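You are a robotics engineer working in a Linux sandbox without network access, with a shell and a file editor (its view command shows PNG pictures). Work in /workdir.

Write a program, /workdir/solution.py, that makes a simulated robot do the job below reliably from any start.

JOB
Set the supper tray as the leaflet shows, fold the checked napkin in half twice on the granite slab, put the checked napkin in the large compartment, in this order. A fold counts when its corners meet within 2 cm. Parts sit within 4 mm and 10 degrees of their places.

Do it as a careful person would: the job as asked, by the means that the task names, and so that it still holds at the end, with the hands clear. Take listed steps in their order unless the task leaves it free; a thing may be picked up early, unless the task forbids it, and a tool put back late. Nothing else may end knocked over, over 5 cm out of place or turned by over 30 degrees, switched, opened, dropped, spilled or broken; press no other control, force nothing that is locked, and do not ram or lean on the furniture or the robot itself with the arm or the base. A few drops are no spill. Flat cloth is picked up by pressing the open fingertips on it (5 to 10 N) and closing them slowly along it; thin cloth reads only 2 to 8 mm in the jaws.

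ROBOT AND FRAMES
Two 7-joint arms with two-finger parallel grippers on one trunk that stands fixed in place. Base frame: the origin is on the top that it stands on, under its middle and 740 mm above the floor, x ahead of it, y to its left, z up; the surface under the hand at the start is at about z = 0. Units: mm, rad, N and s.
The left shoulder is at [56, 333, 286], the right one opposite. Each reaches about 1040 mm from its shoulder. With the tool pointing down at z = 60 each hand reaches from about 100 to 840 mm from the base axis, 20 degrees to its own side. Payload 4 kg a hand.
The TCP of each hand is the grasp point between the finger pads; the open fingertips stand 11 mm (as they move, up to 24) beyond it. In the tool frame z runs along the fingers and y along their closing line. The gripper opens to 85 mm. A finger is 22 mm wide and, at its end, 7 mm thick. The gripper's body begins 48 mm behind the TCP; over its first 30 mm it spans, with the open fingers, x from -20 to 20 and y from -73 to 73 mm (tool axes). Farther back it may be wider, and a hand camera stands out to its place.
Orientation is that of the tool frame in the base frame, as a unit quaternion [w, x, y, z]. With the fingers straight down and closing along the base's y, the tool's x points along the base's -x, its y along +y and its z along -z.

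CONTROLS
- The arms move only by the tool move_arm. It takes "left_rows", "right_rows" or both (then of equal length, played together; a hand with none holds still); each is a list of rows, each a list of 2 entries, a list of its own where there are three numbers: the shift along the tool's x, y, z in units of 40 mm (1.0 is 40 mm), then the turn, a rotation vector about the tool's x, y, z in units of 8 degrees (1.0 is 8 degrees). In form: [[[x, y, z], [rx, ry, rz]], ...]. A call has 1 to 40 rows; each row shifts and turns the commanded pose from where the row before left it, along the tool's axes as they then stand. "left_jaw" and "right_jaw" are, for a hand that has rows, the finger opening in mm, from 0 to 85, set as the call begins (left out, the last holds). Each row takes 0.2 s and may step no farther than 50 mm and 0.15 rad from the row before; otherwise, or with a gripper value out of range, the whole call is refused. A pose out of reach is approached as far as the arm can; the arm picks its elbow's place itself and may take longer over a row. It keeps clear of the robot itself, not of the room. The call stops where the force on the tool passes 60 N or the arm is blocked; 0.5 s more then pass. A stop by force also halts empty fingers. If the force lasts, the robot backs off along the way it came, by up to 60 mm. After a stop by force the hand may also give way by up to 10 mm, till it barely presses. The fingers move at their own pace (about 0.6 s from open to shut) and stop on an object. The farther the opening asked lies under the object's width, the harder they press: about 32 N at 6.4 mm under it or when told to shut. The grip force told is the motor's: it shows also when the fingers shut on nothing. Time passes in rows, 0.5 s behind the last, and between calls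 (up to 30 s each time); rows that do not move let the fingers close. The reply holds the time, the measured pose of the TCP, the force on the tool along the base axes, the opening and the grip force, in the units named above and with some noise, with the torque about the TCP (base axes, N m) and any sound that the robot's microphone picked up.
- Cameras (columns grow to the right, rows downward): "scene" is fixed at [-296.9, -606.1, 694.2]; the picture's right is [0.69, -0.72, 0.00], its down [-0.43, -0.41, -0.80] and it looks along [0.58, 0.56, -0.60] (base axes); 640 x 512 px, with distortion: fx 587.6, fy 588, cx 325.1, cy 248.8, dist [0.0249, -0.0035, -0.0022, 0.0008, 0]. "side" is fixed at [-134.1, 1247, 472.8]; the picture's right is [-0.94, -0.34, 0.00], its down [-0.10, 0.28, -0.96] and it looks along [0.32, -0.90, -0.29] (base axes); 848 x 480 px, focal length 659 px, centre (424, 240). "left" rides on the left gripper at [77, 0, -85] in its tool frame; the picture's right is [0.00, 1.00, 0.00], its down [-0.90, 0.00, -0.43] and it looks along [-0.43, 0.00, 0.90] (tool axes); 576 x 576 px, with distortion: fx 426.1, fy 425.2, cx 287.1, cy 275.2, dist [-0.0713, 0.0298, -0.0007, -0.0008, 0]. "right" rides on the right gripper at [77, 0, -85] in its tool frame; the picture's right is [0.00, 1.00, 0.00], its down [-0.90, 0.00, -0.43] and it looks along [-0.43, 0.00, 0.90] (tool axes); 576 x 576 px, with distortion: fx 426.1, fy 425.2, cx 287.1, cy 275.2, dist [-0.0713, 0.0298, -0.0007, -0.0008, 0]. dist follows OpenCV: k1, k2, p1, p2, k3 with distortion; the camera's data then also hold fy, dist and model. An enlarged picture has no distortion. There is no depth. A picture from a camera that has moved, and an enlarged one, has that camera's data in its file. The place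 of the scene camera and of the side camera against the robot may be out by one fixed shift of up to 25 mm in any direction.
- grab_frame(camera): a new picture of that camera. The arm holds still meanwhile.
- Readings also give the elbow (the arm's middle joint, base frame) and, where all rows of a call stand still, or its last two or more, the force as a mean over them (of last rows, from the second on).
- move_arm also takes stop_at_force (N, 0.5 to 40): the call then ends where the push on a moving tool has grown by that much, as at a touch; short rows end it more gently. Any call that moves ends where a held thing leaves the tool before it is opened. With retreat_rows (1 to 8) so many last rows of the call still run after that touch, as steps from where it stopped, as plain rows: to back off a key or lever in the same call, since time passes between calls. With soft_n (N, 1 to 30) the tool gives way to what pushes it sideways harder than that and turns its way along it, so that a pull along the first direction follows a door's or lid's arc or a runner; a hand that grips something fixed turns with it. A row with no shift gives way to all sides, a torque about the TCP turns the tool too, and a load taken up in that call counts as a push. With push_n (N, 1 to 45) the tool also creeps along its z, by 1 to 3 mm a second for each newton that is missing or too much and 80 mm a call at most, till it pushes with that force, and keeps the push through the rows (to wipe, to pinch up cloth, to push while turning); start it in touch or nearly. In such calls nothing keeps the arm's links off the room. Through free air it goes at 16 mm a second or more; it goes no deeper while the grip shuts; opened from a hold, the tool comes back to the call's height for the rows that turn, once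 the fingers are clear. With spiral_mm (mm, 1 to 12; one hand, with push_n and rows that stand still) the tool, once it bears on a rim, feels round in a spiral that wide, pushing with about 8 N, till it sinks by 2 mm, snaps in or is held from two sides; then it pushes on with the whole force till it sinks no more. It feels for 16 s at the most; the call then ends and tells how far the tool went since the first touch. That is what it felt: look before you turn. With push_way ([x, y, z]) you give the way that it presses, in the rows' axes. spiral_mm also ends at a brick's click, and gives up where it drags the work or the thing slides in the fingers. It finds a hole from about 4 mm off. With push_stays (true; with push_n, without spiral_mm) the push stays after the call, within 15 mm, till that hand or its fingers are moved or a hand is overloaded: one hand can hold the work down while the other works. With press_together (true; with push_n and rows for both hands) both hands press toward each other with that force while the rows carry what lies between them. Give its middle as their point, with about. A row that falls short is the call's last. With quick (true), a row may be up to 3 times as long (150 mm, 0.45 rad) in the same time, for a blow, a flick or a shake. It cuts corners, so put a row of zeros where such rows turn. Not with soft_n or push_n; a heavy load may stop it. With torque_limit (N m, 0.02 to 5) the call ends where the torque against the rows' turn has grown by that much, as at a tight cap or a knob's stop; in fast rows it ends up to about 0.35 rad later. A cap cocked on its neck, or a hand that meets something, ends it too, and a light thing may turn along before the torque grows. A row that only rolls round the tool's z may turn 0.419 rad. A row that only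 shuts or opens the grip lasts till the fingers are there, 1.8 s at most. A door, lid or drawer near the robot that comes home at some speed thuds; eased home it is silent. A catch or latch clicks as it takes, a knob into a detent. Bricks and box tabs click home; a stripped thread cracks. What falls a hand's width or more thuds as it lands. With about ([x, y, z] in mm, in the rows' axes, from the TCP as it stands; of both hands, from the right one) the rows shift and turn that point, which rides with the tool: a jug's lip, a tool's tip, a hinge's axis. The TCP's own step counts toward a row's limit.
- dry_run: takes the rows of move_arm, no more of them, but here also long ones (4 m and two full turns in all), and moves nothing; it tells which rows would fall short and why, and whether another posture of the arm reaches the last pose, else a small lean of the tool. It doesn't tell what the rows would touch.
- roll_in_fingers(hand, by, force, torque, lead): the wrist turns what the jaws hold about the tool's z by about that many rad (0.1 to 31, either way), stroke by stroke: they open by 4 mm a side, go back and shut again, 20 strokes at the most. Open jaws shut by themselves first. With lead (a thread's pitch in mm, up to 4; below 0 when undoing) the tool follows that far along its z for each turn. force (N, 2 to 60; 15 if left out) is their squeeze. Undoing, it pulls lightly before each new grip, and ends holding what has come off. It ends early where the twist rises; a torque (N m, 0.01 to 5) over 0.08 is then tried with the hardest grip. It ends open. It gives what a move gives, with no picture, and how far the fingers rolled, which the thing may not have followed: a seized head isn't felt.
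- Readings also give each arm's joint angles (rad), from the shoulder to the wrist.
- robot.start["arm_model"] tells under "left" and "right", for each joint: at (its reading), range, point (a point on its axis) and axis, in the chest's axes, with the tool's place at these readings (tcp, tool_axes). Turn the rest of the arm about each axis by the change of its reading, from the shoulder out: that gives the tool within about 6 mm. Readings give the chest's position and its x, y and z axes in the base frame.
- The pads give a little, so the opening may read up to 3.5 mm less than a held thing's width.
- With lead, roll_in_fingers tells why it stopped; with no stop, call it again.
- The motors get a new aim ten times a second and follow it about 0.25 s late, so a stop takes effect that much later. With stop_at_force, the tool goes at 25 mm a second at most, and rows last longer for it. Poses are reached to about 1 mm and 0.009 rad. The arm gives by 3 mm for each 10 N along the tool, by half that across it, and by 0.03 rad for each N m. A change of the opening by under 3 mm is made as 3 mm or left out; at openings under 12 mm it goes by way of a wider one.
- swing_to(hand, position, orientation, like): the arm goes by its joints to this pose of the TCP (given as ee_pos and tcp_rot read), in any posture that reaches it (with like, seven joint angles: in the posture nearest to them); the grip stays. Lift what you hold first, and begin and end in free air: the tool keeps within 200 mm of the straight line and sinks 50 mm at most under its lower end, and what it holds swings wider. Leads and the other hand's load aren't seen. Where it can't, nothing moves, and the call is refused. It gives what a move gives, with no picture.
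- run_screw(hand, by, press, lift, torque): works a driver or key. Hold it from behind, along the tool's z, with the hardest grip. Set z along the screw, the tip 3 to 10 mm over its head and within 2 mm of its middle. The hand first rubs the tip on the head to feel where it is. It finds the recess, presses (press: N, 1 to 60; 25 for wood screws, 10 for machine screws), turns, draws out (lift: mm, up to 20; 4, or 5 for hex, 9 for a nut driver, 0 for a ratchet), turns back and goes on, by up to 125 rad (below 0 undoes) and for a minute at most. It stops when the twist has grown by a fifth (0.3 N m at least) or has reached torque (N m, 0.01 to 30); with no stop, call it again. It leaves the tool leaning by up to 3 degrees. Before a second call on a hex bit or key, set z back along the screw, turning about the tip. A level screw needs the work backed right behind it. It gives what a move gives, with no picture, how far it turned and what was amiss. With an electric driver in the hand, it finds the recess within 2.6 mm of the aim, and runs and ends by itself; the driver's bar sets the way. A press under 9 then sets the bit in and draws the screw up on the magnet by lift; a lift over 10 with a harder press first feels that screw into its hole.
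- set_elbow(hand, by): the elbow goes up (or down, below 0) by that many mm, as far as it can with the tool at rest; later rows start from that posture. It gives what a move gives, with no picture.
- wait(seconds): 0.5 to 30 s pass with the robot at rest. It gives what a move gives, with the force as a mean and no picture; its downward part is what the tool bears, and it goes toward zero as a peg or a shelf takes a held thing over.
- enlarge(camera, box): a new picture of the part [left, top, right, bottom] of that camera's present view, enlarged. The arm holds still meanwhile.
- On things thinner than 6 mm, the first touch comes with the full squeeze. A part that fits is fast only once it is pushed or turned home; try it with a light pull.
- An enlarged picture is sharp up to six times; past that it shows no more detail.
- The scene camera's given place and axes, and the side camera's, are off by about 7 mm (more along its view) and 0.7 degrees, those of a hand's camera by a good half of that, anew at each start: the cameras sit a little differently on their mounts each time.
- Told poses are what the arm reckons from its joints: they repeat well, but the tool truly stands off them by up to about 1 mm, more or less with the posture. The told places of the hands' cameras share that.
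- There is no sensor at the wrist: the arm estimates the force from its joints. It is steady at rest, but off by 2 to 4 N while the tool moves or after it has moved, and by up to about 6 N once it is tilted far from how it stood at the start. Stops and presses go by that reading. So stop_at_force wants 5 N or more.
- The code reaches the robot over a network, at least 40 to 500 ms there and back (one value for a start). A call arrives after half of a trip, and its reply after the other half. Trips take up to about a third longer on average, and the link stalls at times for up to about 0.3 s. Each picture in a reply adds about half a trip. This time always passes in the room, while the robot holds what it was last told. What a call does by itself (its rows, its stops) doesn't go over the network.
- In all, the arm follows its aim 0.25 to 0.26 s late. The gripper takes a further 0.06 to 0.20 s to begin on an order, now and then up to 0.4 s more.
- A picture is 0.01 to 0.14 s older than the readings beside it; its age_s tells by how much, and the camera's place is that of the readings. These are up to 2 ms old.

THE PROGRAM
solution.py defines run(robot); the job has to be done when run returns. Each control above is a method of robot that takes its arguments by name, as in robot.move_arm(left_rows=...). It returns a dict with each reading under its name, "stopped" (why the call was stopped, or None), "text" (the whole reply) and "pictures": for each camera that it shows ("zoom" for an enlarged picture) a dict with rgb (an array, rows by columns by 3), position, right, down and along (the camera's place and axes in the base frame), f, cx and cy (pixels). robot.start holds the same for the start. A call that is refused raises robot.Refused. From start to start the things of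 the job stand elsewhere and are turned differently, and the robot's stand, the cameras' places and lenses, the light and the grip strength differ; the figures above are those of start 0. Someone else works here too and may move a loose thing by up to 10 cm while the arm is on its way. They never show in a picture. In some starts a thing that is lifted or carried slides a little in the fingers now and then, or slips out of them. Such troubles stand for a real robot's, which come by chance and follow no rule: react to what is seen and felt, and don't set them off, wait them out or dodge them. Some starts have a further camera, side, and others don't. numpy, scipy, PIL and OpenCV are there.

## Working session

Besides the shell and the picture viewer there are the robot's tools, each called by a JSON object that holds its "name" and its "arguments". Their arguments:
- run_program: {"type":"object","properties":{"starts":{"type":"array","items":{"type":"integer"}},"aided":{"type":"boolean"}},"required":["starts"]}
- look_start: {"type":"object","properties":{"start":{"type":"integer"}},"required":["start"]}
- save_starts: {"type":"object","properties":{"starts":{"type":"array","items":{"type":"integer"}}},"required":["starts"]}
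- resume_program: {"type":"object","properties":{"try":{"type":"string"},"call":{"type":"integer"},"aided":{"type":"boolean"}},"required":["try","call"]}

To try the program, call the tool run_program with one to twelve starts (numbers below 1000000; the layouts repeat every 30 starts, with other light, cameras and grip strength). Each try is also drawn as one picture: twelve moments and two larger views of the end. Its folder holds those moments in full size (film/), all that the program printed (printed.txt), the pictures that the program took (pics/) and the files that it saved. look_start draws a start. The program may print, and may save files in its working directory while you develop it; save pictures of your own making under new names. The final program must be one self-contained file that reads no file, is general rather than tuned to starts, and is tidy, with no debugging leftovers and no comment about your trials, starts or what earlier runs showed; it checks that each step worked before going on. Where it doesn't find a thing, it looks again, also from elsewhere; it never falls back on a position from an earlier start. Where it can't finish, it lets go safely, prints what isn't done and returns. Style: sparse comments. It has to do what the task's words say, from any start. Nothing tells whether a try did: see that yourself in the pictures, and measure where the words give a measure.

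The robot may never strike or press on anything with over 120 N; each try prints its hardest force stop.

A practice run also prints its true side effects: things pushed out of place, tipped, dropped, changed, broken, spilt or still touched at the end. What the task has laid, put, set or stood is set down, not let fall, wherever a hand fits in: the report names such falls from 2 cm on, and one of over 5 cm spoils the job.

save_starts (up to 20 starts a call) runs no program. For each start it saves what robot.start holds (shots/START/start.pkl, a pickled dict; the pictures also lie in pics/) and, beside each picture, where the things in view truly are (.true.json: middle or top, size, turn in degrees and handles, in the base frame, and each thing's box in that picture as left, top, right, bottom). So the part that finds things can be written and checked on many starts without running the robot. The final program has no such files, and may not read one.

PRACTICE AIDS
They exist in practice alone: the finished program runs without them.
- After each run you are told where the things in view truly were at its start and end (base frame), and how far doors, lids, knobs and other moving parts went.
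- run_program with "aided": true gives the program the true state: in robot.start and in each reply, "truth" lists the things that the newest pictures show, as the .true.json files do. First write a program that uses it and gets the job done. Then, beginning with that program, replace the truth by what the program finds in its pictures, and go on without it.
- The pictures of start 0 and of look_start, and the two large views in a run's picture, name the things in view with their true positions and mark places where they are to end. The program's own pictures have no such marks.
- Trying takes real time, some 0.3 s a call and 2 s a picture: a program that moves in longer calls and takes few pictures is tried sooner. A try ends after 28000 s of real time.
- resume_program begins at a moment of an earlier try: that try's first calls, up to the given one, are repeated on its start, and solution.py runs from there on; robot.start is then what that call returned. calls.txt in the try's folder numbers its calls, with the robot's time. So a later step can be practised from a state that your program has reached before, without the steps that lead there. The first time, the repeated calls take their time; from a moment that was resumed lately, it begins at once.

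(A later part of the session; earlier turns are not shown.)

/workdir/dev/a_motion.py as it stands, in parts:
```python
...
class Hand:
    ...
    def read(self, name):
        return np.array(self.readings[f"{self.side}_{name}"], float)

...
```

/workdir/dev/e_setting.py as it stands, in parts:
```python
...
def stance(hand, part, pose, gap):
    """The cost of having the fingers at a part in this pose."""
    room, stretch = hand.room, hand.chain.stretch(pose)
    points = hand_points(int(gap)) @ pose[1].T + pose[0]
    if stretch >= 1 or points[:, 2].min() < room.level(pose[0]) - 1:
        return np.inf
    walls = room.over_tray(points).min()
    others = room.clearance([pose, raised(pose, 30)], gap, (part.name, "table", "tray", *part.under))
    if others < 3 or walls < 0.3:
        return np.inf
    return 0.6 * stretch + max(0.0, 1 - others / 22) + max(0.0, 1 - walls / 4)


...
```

```bash
cd /workdir; python - <<'EOF'
s=open('/workdir/dev/e_setting.py').read()
s=s.replace("if others < 3 or walls < 0.3:","if others < 3 or walls < -2:").replace("+ max(0.0, 1 - walls / 4)","+ max(0.0, 1 - walls / 4) + 2 * (walls < 0.3)")
open('/workdir/dev/e_setting.py','w').write(s)
EOF
cat dev/x18.py; echo ------; cat dev/x19.py; cat tmp/reach.py | head -60; ls runs | cut -c1-3 | uniq -c | tail -14
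```

```text
# du, dv, last, hd0
G1 = [(0, -8, -15, 0), (-5, 0, -15, 0), (0, -8, -2, 0), (5, -10, -8, 0), (-5, -5, -8, 0), (0, -8, -8, 10)]
# a, depth, still, phi, short, h, last
G2 = [(16, 22, 1, 30, .9, 25, -8), (16, 32, 1, 30, .9, 25, -8), (30, 22, 1, 30, .9, 25, -8), (16, 22, 0, 30, .9, 25, -8), (16, 22, 1, 22, .85, 25, -8), (16, 22, 1, 36, .95, 25, -8),
      (16, 26, 1, 30, .9, 42, -8), (30, 32, 0, 30, .9, 42, -8), (16, 26, 1, 30, .9, 25, 0), (16, 26, 1, 30, .9, 25, -20), (45, 26, 1, 30, .9, 30, -8), (16, 26, 1, 12, .8, 35, 0)]
# depth, still, full
G3 = [(22, 1, 0), (22, 1, 1), (34, 1, 0), (34, 1, 1), (28, 0, 0), (28, 0, 1), (22, 'S', 0), (22, 'S', 1), (44, 1, 0), (44, 1, 1)]
BASE = dict(phi=24, short=.96, rise=45, h=20, k=2, last=-15, tilt=38, bulge=0, ymid=0, roll=0, step=25)
def option(slab): return [1, 2, 0, 3] if slab[1] < -700 else [3, 0, 2, 1] if slab[1] < -400 else [0, 1, 3, 2]
pre = lambda W: [(W[0][0] + 50*UP, W[0][1])] + W
def roll(H, F, g, held, P, target, z, flips, jaw, grip):
    m, aa = (held - F.K1) @ F.v, (held - F.K1) @ F.u
    def plan(t, fl):
        phi = np.radians(P['phi']); D = 2*((161.5 - m)*np.cos(phi) - aa*np.sin(phi))*P['short']
        return track5(roll2(F, g, target() + aa*F.u + (10 - m)*F.v, D, dict(P, tilt=t)), fl, z)
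    b = H.easiest([(0.02*(45 - t), pre(plan(t, f)), f, t) for t in (38, 30, 22, 14, 6) for f in flips], jaw, spare=('table',))
    if b is None: log('LOC unreachable'); return False
    _, W, fl, t = b; H.travel(W, jaw=jaw); grip(W[1], fl); H.picture(); errs(F, 'shut', gap=H.gap, t=t)
    if H.gap < 1.2: return False
    W = plan(t, fl)
    if not feasible(H, W): W = b[1][1:]; log('LOC kept plan')
    if H.move(W[1:], step=P['step']): log('LOC slipped')
    errs(F, 'held'); release(H, F.v, 0, z); return True
def carry(H, G, O, tray, depth, still, full):
    box = at(tray, 0) + [-56, 31, 0]; S = still == 'S'; mid = at(O.centre, 0); Z = lambda p, h, hd, t, f: track5([(p, h, hd, t)], f, 0)[0]
    if S:
        n = unit(-G.v - G.u); apex = at(O.corners[np.argmax(O.corners @ n)], 0); g = apex - depth*n; jaw = 2*depth + 30; L = 228 - depth; k = 45; flips = (0, 180); stand = 113 - depth
    else:
        n = -G.v; inner = at(O.edge(mid, G.v), 0) + depth*G.v; jaw = depth + 10; g = inner + jaw/2*n*(1 - 0.85*still); L = 158 - depth; k = 90; flips = (90, -90); stand = 80 - depth
    n2 = way(k); g2 = box + stand*n2; h0 = heading(n); spin = wrap(k - h0); options = []
    for f, t in product(flips, (35, 22, 10)):
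        W = [Z(g, 70, h0, 0, f), Z(g, 11, h0, 0, f), Z(g, 50, h0, t*0.6, f)]
        if full: W += [Z(g - 30*n, 120, h0, t, f), Z(g - 70*n, L + 55, h0, t, f), Z((g - 70*n + g2 - (L + 70)*n2)/2, L + 55, h0 + spin/2, t, f), Z(g2 - (L + 110)*n2, L + 40, k, t, f), Z(g2 - (L + 40)*n2, L + 5, k, t, f), Z(g2 - 70*n2, 60, k, t, f)]
        else:
            a, b_, c, d = g, g + 70*n, g2 - 330*n2*(0.5 if S else 1), g2 - 110*n2*(0.5 if S else 1)
            for s in np.linspace(0, 1, 7)[1:]:
                p = (1-s)**3*a + 3*s*(1-s)**2*b_ + 3*s*s*(1-s)*c + s**3*d; W.append(Z(p, 75, h0 + spin*min(1, 2*s), t, f))
        W += [Z(g2 - 25*n2, 32, k, t*0.7, f), Z(g2, 12, k, 0, f)]
        options.append((0.02*(45 - t), W, f))
    b = H.easiest(options, jaw, spare=('table', 'tray'))
    if b is None: log('LOC unreachable carry'); return
    W = b[1]; H.travel(W, jaw=jaw)
    if S: straddle(H, Z(g, 8, h0, 0, b[2]), jaw, 8)
    else: pinch2(H, G, inner, heading(G.v), h0 + b[2] - heading(G.v), jaw, 0, 7, still, 13)
    H.picture(); errs(G, 'c-shut', gap=H.gap)
    if H.move(W[2:6], step=25): log('LOC slipped')
    errs(G, 'c-mid'); zoom_at(H, 'scene', H.pose[0] - 70*UP, 420)
    if H.move(W[6:], step=25): log('LOC slipped')
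    errs(G, 'c-held'); H.stay(1, jaw=30); p, R = H.pose; H.move([(p + 70*UP, R)], step=20)
    H.look_at(at(box, 10), 330); errs(G, 'c-end', off=(at(TRUTH['checked napkin']['centre'], 0) - box)[:2].round().tolist())
def run(robot):
    hands, slab = setup(robot); H = hands['right']; s = start_no(); i = (s//30) % 12
    g1, g2, g3 = G1[i % 6], G2[i], G3[i % 10]; log('LOC variant', g1, g2, g3); order = option(slab)
    O = look_cloth(H, slab, 520, 'flat')
    K = own()[order]; u = unit(at(K[1]-K[0], 0)); v = at(K[2]-K[0], 0); v = unit(v - (v @ u)*u); F = Fr(K[0], u, v, order)
    du, dv, last, hd0 = g1; n = F.n(hd0); jaw = 36; inner = at(O.edge(F.P(74, 0), v), 0) + jaw*n
    if not roll(H, F, inner - jaw/2*n, inner + 2*n, dict(BASE, last=last, hd0=hd0), lambda: at(own()[order[2]], 0) + du*u + dv*v, 9.5, (90, -90), jaw, lambda pose, fl: pinch(H, pose, jaw)): return
    O = look_cloth(H, slab + 70*v, 470, 'one', 12); L = errs(F, 'one'); K1, K2, K3, K4 = own()[order]
    if max(norm(K1 - K3), norm(K2 - K4)) > 40: return
    order = [order[j] for j in (1, 0, 3, 2)]; K1, K2, K3, K4 = own()[order]
    a, depth, still, phi, short, h, last = g2; v2 = unit(at(K4 - K3, 0)); u2 = unit(v - (v @ v2)*v2); pair = at((K1 + K3)/2, 0)
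    e = at(O.edge(pair - 160*u2 + a*v2, u2), 0); G = Fr(e - a*v2, u2, v2, order); inner = e + depth*u2; jaw = depth + 8; W0 = (pair - G.K1) @ u2
    grip = lambda pose, fl: pinch2(H, G, inner, heading(u2), G.hd(0) + fl - heading(u2), jaw, 0, 7, still, 11)
    if not roll(H, G, inner - jaw/2*u2*(1 - 0.85*still), inner + 11*v2, dict(BASE, phi=phi, short=short, h=h, last=last, hd0=0), lambda: at(own()[[order[1], order[3]]].mean(0), 0) - W0*u2, 12, (0, 180), jaw, grip): return
    O = look_cloth(H, at(own()[order[3]], 0) - 80*u2 - 80*v2, 380, 'two', 16); L = errs(G, 'two')
    if max(norm(a - b) for a, b in combinations(L, 2)) < 130: carry(H, G, O, H.room.tray, *g3)
------
# hd0, last, final, a, du, dv
G1 = [(0, -15, None, 74, 0, -3), (-10, -15, None, 74, 0, -3), (-10, -22, 0, 74, 0, -6), (-18, -20, None, 74, 0, -3), (0, -22, 0, 74, 0, -6), (-10, -20, None, 64, 0, -3)]
# a, depth, still, phi, short, h, last, du, dv
G2 = [(16, 26, 1, 30, .9, 25, -8, -12, -5), (16, 32, 0, 30, .9, 25, -8, -12, -5), (16, 26, 1, 30, .8, 25, -8, -12, -5), (24, 32, 0, 30, .8, 30, -14, -8, -5)]
G3 = [(30, 1), (30, 0), (38, 0)]
BASE = dict(phi=24, short=.96, rise=45, h=20, k=2, last=-15, tilt=38, bulge=0, ymid=0, roll=0, step=25)
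def option(slab): return [1, 0, 2, 3] if -700 < slab[1] < -400 else [0, 1, 3, 2]
pre = lambda W: [(W[0][0] + 50*UP, W[0][1])] + W
def roll(H, F, g, held, P, target, z, flips, jaw, grip, drag=0):
    m, aa = (held - F.K1) @ F.v, (held - F.K1) @ F.u
    def plan(t, fl, drag=0):
        phi = np.radians(P['phi']); D = 2*((161.5 - m)*np.cos(phi) - aa*np.sin(phi))*P['short']
        pts = roll2(F, g, target() + drag + aa*F.u + (10 - m)*F.v, D, dict(P, tilt=t[0], tend=t[1]))
        if P.get('final') is not None: pts.append((pts[-1][0], pts[-1][1], F.hd(P['final'] - P['hd0']), pts[-1][3]))
        return track5(pts, fl, z)
    b = H.easiest([(0.02*(70 - sum(t)), pre(plan(t, f, drag)), f, t) for t in ((38, 30), (38, 24), (30, 30), (30, 24), (38, 18), (22, 22), (14, 14), (6, 6)) for f in flips], jaw, spare=('table',))
    if b is None: log('LOC unreachable'); return False
    _, W, fl, t = b; H.travel(W, jaw=jaw); grip(W[1], fl); errs(F, 'shut', gap=H.gap, t=t)
    if H.gap < 1.2: H.stay(1, jaw=jaw); H.move(W[:1]); return False
    W = plan(t, fl)
    if not feasible(H, W[2:]): W = b[1][1:]; log('LOC kept plan')
    if H.move(W[1:], step=P['step']): log('LOC slipped')
    errs(F, 'held'); release(H, F.v, 0, z); return True
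def lay(H, G, edge, n, goal, n2, depth, still, L, z):
    """edge: point of the crease, n: outward; goal: where that point is to lie."""
    Z = lambda p, h, t, f: (lambda R: (at(p, h) - TIP*R[:, 2], R))(turn(np.cross(UP, n2), t) @ tool(heading(n) + f))
    inner = edge - depth*n; jaw = depth + 10; g = inner + jaw/2*n*(1 - 0.85*still); g2 = goal - (depth - 8)*n2; options = []; back = n @ n2
    for f, t in product((90, -90), (30, 20, 10, 0)):
        W = [Z(g, 70, 0, f), Z(g, 11, 0, f), Z(g, 50, 0, f), Z(g - 30*n, 120, 0, f), Z(g - 70*n, L + 50, 0, f), Z(g2 - (L + 70)*n2, L + 50, t*0.3, f), Z(g2 - (L + 30)*n2, L + 10, t*0.5, f), Z(g2 - 70*n2, 60, t, f), Z(g2 - 25*n2, 32, t*0.7, f), Z(g2, 12, 0, f)]
        options.append((0.02*(45 - t), W, f, t))
    b = H.easiest(options, jaw, spare=('table', 'tray'))
    if b is None: log('LOC unreachable lay'); return False
    W = b[1]; H.travel(W, jaw=jaw); pinch2(H, G, inner, heading(-n), 180 + b[2], jaw, 0, 7, still, z); errs(G, 'c-shut', gap=H.gap, t=b[3])
    if H.gap < 1.2: H.stay(1, jaw=jaw); H.move(W[:1]); return False
    if H.move(W[2:], step=25): log('LOC slipped')
    errs(G, 'c-held'); H.stay(1, jaw=30); p, R = H.pose; H.move([(p + 70*UP, R)], step=20); return True
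def run(robot):
    hands, slab = setup(robot); H = hands['right']; s = start_no(); i = (s//30) % 12
    g1, g2, g3 = G1[i % len(G1)], G2[i % len(G2)], G3[i % len(G3)]; log('LOC variant', g1, g2, g3); order = option(slab)
    O = look_cloth(H, slab, 520, 'flat')
    K = own()[order]; u = unit(at(K[1]-K[0], 0)); v = at(K[2]-K[0], 0); v = unit(v - (v @ u)*u); F = Fr(K[0], u, v, order)
    hd0, last, final, a, du, dv = g1; n = F.n(hd0); jaw = 36; inner = at(O.edge(F.P(a, 0), v), 0) + jaw*n; du += -1 - 0.85*((K[2] - K[0]) @ u)
    if not roll(H, F, inner - jaw/2*n, inner + 2*n, dict(BASE, last=last, hd0=hd0, final=final), lambda: at(own()[order[2]], 0) + du*u + dv*v, 9.5, (90, -90), jaw, lambda pose, fl: pinch(H, pose, jaw), -9*u - 19*v): return
    O = look_cloth(H, slab + 60*v, 470, 'one', 12); L = errs(F, 'one')
    for j in (0, 1):
        K = own()[order]
        if norm(K[j] - K[j + 2]) > 28:
            e = at(O.edge(at(K[j + 2], 0) + (1 - 2*j)*(60, 110)[i % 2]*u - 160*v, v), 0); lay(H, F, e, -v, e - 10*v, -v, 28, 1, 125, 11)
            O = look_cloth(H, slab + 60*v, 470, 'mended', 12); L = errs(F, 'mended')
    K1, K2, K3, K4 = own()[order]
    if max(norm(K1 - K3), norm(K2 - K4)) > 40: return
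    if K1[1] > K2[1]: order = [order[j] for j in (1, 0, 3, 2)]; K1, K2, K3, K4 = own()[order]
    a, depth, still, phi, short, h, last, du, dv = g2; v2 = unit(at(K4 - K3, 0)); u2 = unit(v - (v @ v2)*v2); pair = at((K1 + K3)/2, 0)
    e = at(O.edge(pair - 160*u2 + a*v2, u2), 0); G = Fr(e - a*v2, u2, v2, order); W0 = (pair - G.K1) @ u2
    for depth in (depth, depth + 6):
        inner = e + depth*u2; jaw = depth + 8
        grip = lambda pose, fl: pinch2(H, G, inner, heading(u2), G.hd(0) + fl - heading(u2), jaw, 0, 7, still, 11)
        if roll(H, G, inner - jaw/2*u2*(1 - 0.85*still), inner + 11*v2, dict(BASE, phi=phi, short=short, h=h, last=last, hd0=0), lambda: at(own()[[order[1], order[3]]].mean(0), 0) + (du - W0)*u2 + dv*v2, 12, (0, 180), jaw, grip): break
    else: return
    box = at(H.room.tray, 0) + [-56, 31, 0]
    for depth in (g3[0], g3[0] + 6):
        O = look_cloth(H, at(own()[order[3]], 0) - 80*u2 - 80*v2, 380, 'two', 16); L = errs(G, 'two')
        if lay(H, G, at(O.edge(O.centre, v2), 0), -v2, box + 80*way(89), way(89), depth, g3[1], 160 - depth, 13): break
    H.look_at(at(box, 10), 330); errs(G, 'c-end', off=(at(TRUTH['checked napkin']['centre'], 0) - box)[:2].round().tolist())
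import pickle,json,glob,os,sys
os.chdir('/workdir/tmp')
exec(open('/workdir/solution.py').read())
class R: pass
names='NL NR FR FL'.split()
def table(n):
    T={}
    for f in glob.glob(f'/workdir/shots/{n}/pics/*.true.json'):
        for t in json.load(open(f))['things']: T[t['name']]=t
    r=R(); r.start=pickle.load(open(f'/workdir/shots/{n}/start.pkl','rb'))
    slab=np.array(T['granite slab']['top']); tray=slab+[-14,370,0]; room=Room(); room.tray=np.array([tray[0],tray[1],-1.0])
    room.leaflets=[(at(np.array(T['leaflet']['centre'])-[96,-2,0],0),-1.0,215)]
    for k,(rad,top) in dict(cup=(43,110),dish=(27,40),salt=(18,62),pepper=(18,62)).items(): room.posts[k]=((tray+[*RINGS[k][:2],0])[:2],rad,top)
    return r,room,np.array(T['checked napkin']['own_corners']),slab
if __name__=='__main__':
  for n in map(int,sys.argv[1:]):
    r,room,C,slab=table(n); print('layout',n,slab)
    for side in('right','left'):
        H=Hand(r,dict(r.start),room,side); out=[]
        for i in range(4):
          for sg in(1,-1):
            order=[i,(i+sg)%4,(i-sg)%4,(i+2)%4]; K=C[order]; u=unit(at(K[1]-K[0],0)); v=at(K[2]-K[0],0); v=unit(v-(v@u)*u); F=Fr(K[0],u,v,order)
            def best(F,g,end,D,P,flips,jaw):
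                for t in(38,30,22,14,6):
                    b=H.easiest([(0,pre(track5(roll2(F,g,end,D,dict(P,tilt=t)),f,10))) for f in flips],jaw,spare=('table',))
                    if b: return t
                return '-'
            t1=best(F,F.P(74,20),F.P(74-16+4,304-28),158,dict(BASE,hd0=-10),(90,-90),36)
            if t1=='-': continue
            t2=[]
            for G in (Fr(F.P(-12,143),v,u,order),Fr(F.P(311,150),v,-u,order)):
                t2.append(best(G,G.P(20,16),G.P(5,323-17),180,dict(BASE,phi=30,h=30,last=-8,hd0=0),(0,180),40))
            out.append(f"{names[order[0]]}>{names[order[2]]}{'' if np.cross(u,v)[2]>0 else 'm'}:{t1}/{t2[0]},{t2[1]}")
        print('  ',side,'  '.join(out))
     12 015
      6 016
     12 017
     12 018
     12 019
     12 020
     12 021
     12 022
      1 023
     12 024
     12 025
      2 026
      8 027
      6 028
```

```bash
cd /workdir; for n in 9 10 11 12 13 14 15 16 17; do echo "--- x$n"; grep -v "^ \|^def\|^pre" dev/x$n.py | cut -c1-330 | head -7; done; for n in 021 022 023; do for d in runs/${n}_*; do echo $d $(grep -h "LOC variant" $d/log.txt | cut -c12-) ; grep -h "LOC shut\|LOC one\|LOC two\|LOC c-end\|LOC slip" $d/log.txt | sed 's/\[\[.*\]\]//; s/LOC //; s/{.gap.://; s/.t.: //' | tr '\n' '|' | cut -c1-300; echo; done; done
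```

```text
--- x9
VAR = [('roll', 75, 24, 20, 2, 0), ('roll', 90, 22, 20, 2, 0), ('roll', 105, 20, 20, 2, 0), ('roll', 60, 26, 20, 2, -25), ('roll', 75, 24, 20, 2, -25), ('roll', 90, 22, 20, 2.5, 0),
--- x10
from itertools import combinations
P1 = [(36, 24), (44, 26), (30, 20), (50, 29), (36, 18), (44, 13)]
--- x11
--- x12
V = [('edge', 0, 0, 58, 10), ('edge', 0, -4, 58, 10), ('edge', 0, -8, 45, 15), ('edge', 1, -4, 58, 10), ('edge', 0, -5, 75, 0),
--- x13
CAM = np.array([77.0, 0, -85]); ALONG = unit([-0.43, 0, 0.90])
--- x14
V1 = [(36, 2, 0, 45), (26, 2, 0, 45), (20, 2, 0, 45), (26, 2, 45, 45), (36, 2, 45, 45), (26, 2, 0, 45), (26, 2, 45, 20), (26, 2, 0, 30), (20, 5, 0, 45), (26, 2, 45, 30), (20, 2, 35, 0), (16, 2, 0, 30)]
V2 = [('edge', 26, 3, 0, 0), ('edge', 26, 3, 0, 45), ('edge', 36, 3, 0, 45), ('edge', 36, -4, -3.5, 45), ('edge', 30, -3, -3, 0), ('corner', 56, 14, 0, 45),
--- x15
# fold 1: jaw, overlap, t0, last, short, sweep height
V1 = [(36, 0, 0, -15, .96, 8), (44, -6, -1.5, -15, .96, 8), (38, 6, 0, -8, .96, 5), (38, 6, 0, -8, .96, 9), (38, 6, 0, -8, .96, 13), (44, -3, -1.5, -20, .96, 5),
# fold 2: jaw, overlap, t0, a, phi, release
V2 = [(38, 1, 0, 45, 12, 45), (46, -6, -3, 45, 12, 45), (38, 1, 0, 45, 12, 0), (46, -6, -3, 45, 12, 0), (40, 1, -1.5, 30, 18, 45), (44, 4, 0, 45, 12, 45),
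--- x16
# a, jaw, over, hd0, still
G1 = [(74, 36, 0, 0, 0), (74, 38, -1, 0, 0), (84, 36, 0, 0, 0), (74, 38, 0, 0, 1), (60, 38, -1, 12, 0), (74, 38, -1, 10, 0),
BASE = dict(phi=24, short=.96, rise=45, h=20, k=2, last=-15, tilt=38, bulge=0, ymid=0, roll=0, step=25)
--- x17
# a (or depth), jaw, over, hd0, still, last
G1 = [(74, 36, 0, 0, 0, -15), (74, 36, 0, 0, 0, -8), (84, 38, 0, 0, 1, -8), (30, 42, -1, 35, 0, -15), (0, 44, 0, 45, 0, -12), (0, 44, 6, 45, 0, -12),
# a, jaw, over, hd0, still, dh, force
G2 = [(45, 40, -1, 0, 0, 1.4, 7), (45, 44, -3, 0, 1, 2, 7), (45, 44, -3, 0, 1, 2, 12), (45, 48, -4, 0, 1, 2.8, 7), (0, 52, -3, 45, 1, 2, 9), (20, 66, 0, 45, 'S', 0, 9)]
BASE = dict(phi=24, short=.96, rise=45, h=20, k=2, last=-15, tilt=38, bulge=0, ymid=0, roll=0, step=25)
runs/021_start4683 (0, -8, -15, 0) (16, 22, 1, 30, 0.9, 25, -8) (22, 1, 0)
shut  top 24 [33, -317] [8, -323] sp 457  2.0, 38}|one  top 26 [6, -5] [-7, 12] sp 323 |shut  top 26 [6, -1] [-6, -6] sp 321  2.0, 22}|two  top 50 [2, 17] [-12, 3] sp 29 |c-end  top 45 [14, -2] [-1, 13] sp 27 {'off': [6.0, -9.0]}|

runs/021_start4713 (-5, 0, -15, 0) (16, 32, 1, 30, 0.9, 25, -8) (22, 1, 1)
shut  top 23 [36, -313] [11, -324] sp 456  2.1, 38}|one  top 25 [-2, -3] [-15, 29] sp 325 |shut  top 27 [29, 11] [-3, 1] sp 324  2.4, 14}|two  top 43 [34, 12] [-6, 8] sp 39 |c-end  top 42 [35, 12] [-7, 8] sp 39 {'off': [189.0, -462.0]}|

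runs/021_start4743 (0, -8, -2, 0) (30, 22, 1, 30, 0.9, 25, -8) (34, 1, 0)
shut  top 22 [41, -316] [8, -324] sp 456  2.0, 38}|one  top 40 [8, -11] [-8, -93] sp 327 |

runs/021_start4773 (5, -10, -8, 0) (16, 22, 0, 30, 0.9, 25, -8) (34, 1, 1)
shut  top 25 [26, -292] [7, -324] sp 456  2.0, 38}|one  top 30 [45, -93] [15, -45] sp 341 |

runs/021_start4803 (-5, -5, -8, 0) (16, 22, 1, 22, 0.85, 25, -8) (28, 0, 0)
shut  top 23 [34, -316] [9, -324] sp 457  2.0, 38}|one  top 46 [1, -8] [-5, -25] sp 323 |shut  top 35 [-21, 1] [-8, -3] sp 322  2.0, 22}|two  top 46 [6, -5] [-9, 1] sp 50 |c-end  top 27 [3, -5] [-1, 11] sp 50 {'off': [2.0, -14.0]}|

runs/021_start4833 (0, -8, -8, 10) (16, 22, 1, 36, 0.95, 25, -8) (28, 0, 1)
shut  top 22 [35, -313] [10, -324] sp 458  2.0, 38}|one  top 30 [31, -85] [-7, 12] sp 322 |

runs/021_start4863 (0, -8, -15, 0) (16, 26, 1, 30, 0.9, 42, -8) (22, 'S', 0)
shut  top 24 [33, -316] [9, -324] sp 458  2.0, 38}|one  top 26 [6, -9] [-8, 12] sp 323 |shut  top 26 [11, 4] [-9, -5] sp 322  2.0, 22}|two  top 45 [4, 17] [-21, 8] sp 34 |c-end  top 68 [14, 12] [-23, 27] sp 38 {'off': [41.0, 22.0]}|

runs/021_start4893 (-5, 0, -15, 0) (30, 32, 0, 30, 0.9, 42, -8) (22, 'S', 1)
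shut  top 23 [35, -315] [9, -324] sp 457  2.0, 38}|one  top 25 [-2, -5] [-15, 24] sp 325 |shut  top 25 [13, 3] [-5, 1] sp 321  4.4, 22}|two  top 41 [19, 8] [-7, 3] sp 23 |c-end  top 45 [23, 10] [5, 21] sp 25 {'off': [9.0, 3.0]}|

runs/021_start4923 (0, -8, -2, 0) (16, 26, 1, 30, 0.9, 25, 0) (44, 1, 0)
shut  top 23 [35, -315] [9, -324] sp 457  2.1, 38}|one  top 40 [5, -17] [-8, -89] sp 327 |

runs/021_start4953 (5, -10, -8, 0) (16, 26, 1, 30, 0.9, 25, -20) (44, 1, 1)
shut  top 23 [34, -316] [9, -324] sp 457  2.0, 38}|one  top 25 [9, -9] [-2, 1] sp 323 |shut  top 24 [0, 0] [-9, -9] sp 323  0.0, 22}|

runs/021_start4983 (-5, -5, -8, 0) (45, 26, 1, 30, 0.9, 30, -8) (22, 1, 0)
shut  top 22 [36, -313] [12, -324] sp 458  2.1, 38}|one  top 43 [-2, -14] [-11, -67] sp 326 |

runs/021_start5013 (0, -8, -8, 10) (16, 26, 1, 12, 0.8, 35, 0) (22, 1, 1)
shut  top 31 [31, -299] [7, -324] sp 457  2.0, 38}|one  top 24 [6, -6] [-6, 11] sp 323 |shut  top 26 [12, 4] [-6, -7] sp 323  2.0, 22}|two  top 50 [15, 2] [-12, 2] sp 75 |c-end  top 46 [14, 7] [-3, 3] sp 17 {'off': [5.0, -8.0]}|

runs/022_start5040 (0, -15, None, 74, 0, -3) (16, 26, 1, 30, 0.9, 25, -8, -12, -5) (30, 1)
shut  top 26 [19, -305] [0, -323] sp 446  2.0, (38, 24)}|one  top 30 [-4, -10] [-25, -115] sp 327 |

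runs/022_start5070 (-10, -15, None, 74, 0, -3) (16, 32, 0, 30, 0.9, 25, -8, -12, -5) (30, 0)
shut  top 23 [16, -312] [-2, -323] sp 446  2.1, (38, 24)}|one  top 33 [13, -8] [-90, -232] sp 323 |

runs/022_start5100 (-10, -22, 0, 74, 0, -6) (16, 26, 1, 30, 0.8, 25, -8, -12, -5) (38, 0)
shut  top 24 [14, -312] [-5, -323] sp 448  2.0, (30, 30)}|one  top 37 [9, -8] [-106, -232] sp 323 |

runs/022_start5130 (-18, -20, None, 74, 0, -3) (24, 32, 0, 30, 0.8, 30, -14, -8, -5) (30, 1)
shut  top 26 [21, -317] [-5, -323] sp 448  2.0, (38, 24)}|one  top 33 [-6, -2] [-62, -165] sp 329 |

runs/022_start5160 (0, -22, 0, 74, 0, -6) (16, 26, 1, 30, 0.9, 25, -8, -12, -5) (30, 0)
shut  top 24 [19, -308] [-1, -323] sp 447  1.9, (38, 24)}|one  top 38 [3, -4] [-19, -106] sp 323 |

runs/022_start5191 (-10, -20, None, 64, 0, -3) (16, 32, 0, 30, 0.9, 25, -8, -12, -5) (38, 0)
shut  top 23 [17, -310] [-1, -323] sp 446  1.9, (30, 30)}|one  top 33 [-10, -3] [-56, -158] sp 333 |

runs/022_start5223 (0, -15, None, 74, 0, -3) (16, 26, 1, 30, 0.8, 25, -8, -12, -5) (30, 1)
shut  top 24 [34, -314] [13, -323] sp 458  2.1, (38, 24)}|one  top 27 [5, -3] [-8, 14] sp 323 |shut  top 27 [-4, 4] [14, -7] sp 323  0.0, (30, 30)}|shut  top 27 [-3, 4] [14, -6] sp 322  0.0, (30, 30)}|

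runs/022_start5253 (-10, -15, None, 74, 0, -3) (24, 32, 0, 30, 0.8, 30, -14, -8, -5) (30, 0)
shut  top 25 [29, -320] [6, -323] sp 455  2.2, (38, 18)}|one  top 29 [4, -50] [-12, -44] sp 325 |slipped|

runs/022_start5283 (-10, -22, 0, 74, 0, -6) (16, 26, 1, 30, 0.9, 25, -8, -12, -5) (38, 0)
shut  top 24 [29, -318] [9, -324] sp 456  2.0, (38, 18)}|one  top 28 [10, -68] [-15, 14] sp 323 |shut  top 44 [-20, 6] [10, 0] sp 230  0.0, (38, 24)}|shut  top 43 [-20, 7] [10, 0] sp 231  0.0, (38, 30)}|

runs/022_start5311 (-18, -20, None, 74, 0, -3) (16, 32, 0, 30, 0.9, 25, -8, -12, -5) (30, 1)
shut  top 23 [19, -321] [-4, -323] sp 452  2.0, (22, 22)}|one  top 40 [-4, 3] [-51, -158] sp 327 |

runs/022_start5343 (0, -22, 0, 74, 0, -6) (16, 26, 1, 30, 0.8, 25, -8, -12, -5) (30, 0)
shut  top 24 [31, -315] [14, -323] sp 458  1.9, (38, 24)}|one  top 27 [16, -68] [-8, 14] sp 323 |shut  top 37 [-5, 22] [2, 9] sp 263  0.0, (38, 30)}|shut  top 36 [-3, 22] [2, 9] sp 265  0.0, (38, 30)}|

runs/022_start5371 (-10, -20, None, 64, 0, -3) (24, 32, 0, 30, 0.8, 30, -14, -8, -5) (38, 0)
shut  top 23 [17, -313] [-1, -323] sp 448  2.1, (30, 30)}|one  top 42 [-4, 0] [-51, -154] sp 327 |

runs/023_start0
```

```bash
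cd /workdir; ls; ls dev tmp | head -100; wc -l dev/*.py
```

```text
dev
old
pics
runs
shots
solution.py
start0
tmp
dev:
a_motion.py
b_view.py
c_cloth.py
d_parts.py
e_setting.py
f_table.py
h_run.py
kin_test.py
x1.py
x10.py
x11.py
x12.py
x13.py
x14.py
x15.py
x16.py
x17.py
x18.py
x19.py
x2.py
x20.py
x21.py
x22.py
x3.py
x4.py
x5.py
x6.py
x7.py
x8.py
x9.py
xl.py
xlib.py
xm.py
xn.py
xp.py

tmp:
an19.py
b_new.py
build.sh
build2.sh
crop.py
log.txt
m1.png
m2.png
m3.png
mc.py
mc2.py
mk.sh
mk2.sh
mk_start3960
mk_start3961
mk_start3962
mk_start3963
mk_start3967
mk_start3973
mk_start3983
mk_start4323
mk_start4413
mk_start4443
mk_start4473
mk_start4503
mk_start4533
mk_start4563
mk_start4593
mk_start4623
mk_start4683
mk_start4713
mk_start4743
mk_start4773
mk_start4803
mk_start4833
mk_start4863
mk_start4893
mk_start4923
mk_start4953
mk_start4983
mk_start5013
mk_start5040
mk_start5070
mk_start5100
mk_start5130
mk_start5160
mk_start5191
mk_start5223
mk_start5253
mk_start5283
mk_start5311
mk_start5343
mk_start5371
mk_start5400
mk_start5401
mk_start5403
mk_start5404
mk_start5406
mk_start5407
mk_start5410
mk_start5411
mk_start5413
   429 dev/a_motion.py
   233 dev/b_view.py
    66 dev/c_cloth.py
   235 dev/d_parts.py
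   108 dev/e_setting.py
   242 dev/f_table.py
    15 dev/h_run.py
    39 dev/kin_test.py
    38 dev/x1.py
    69 dev/x10.py
    54 dev/x11.py
    57 dev/x12.py
    54 dev/x13.py
    44 dev/x14.py
    60 dev/x15.py
    66 dev/x16.py
    70 dev/x17.py
    66 dev/x18.py
    64 dev/x19.py
    23 dev/x2.py
     5 dev/x20.py
    51 dev/x21.py
     5 dev/x22.py
    15 dev/x3.py
    15 dev/x4.py
    20 dev/x5.py
    26 dev/x6.py
    31 dev/x7.py
    37 dev/x8.py
    30 dev/x9.py
   192 dev/xl.py
    91 dev/xlib.py
    49 dev/xm.py
   130 dev/xn.py
    49 dev/xp.py
  2778 total
```

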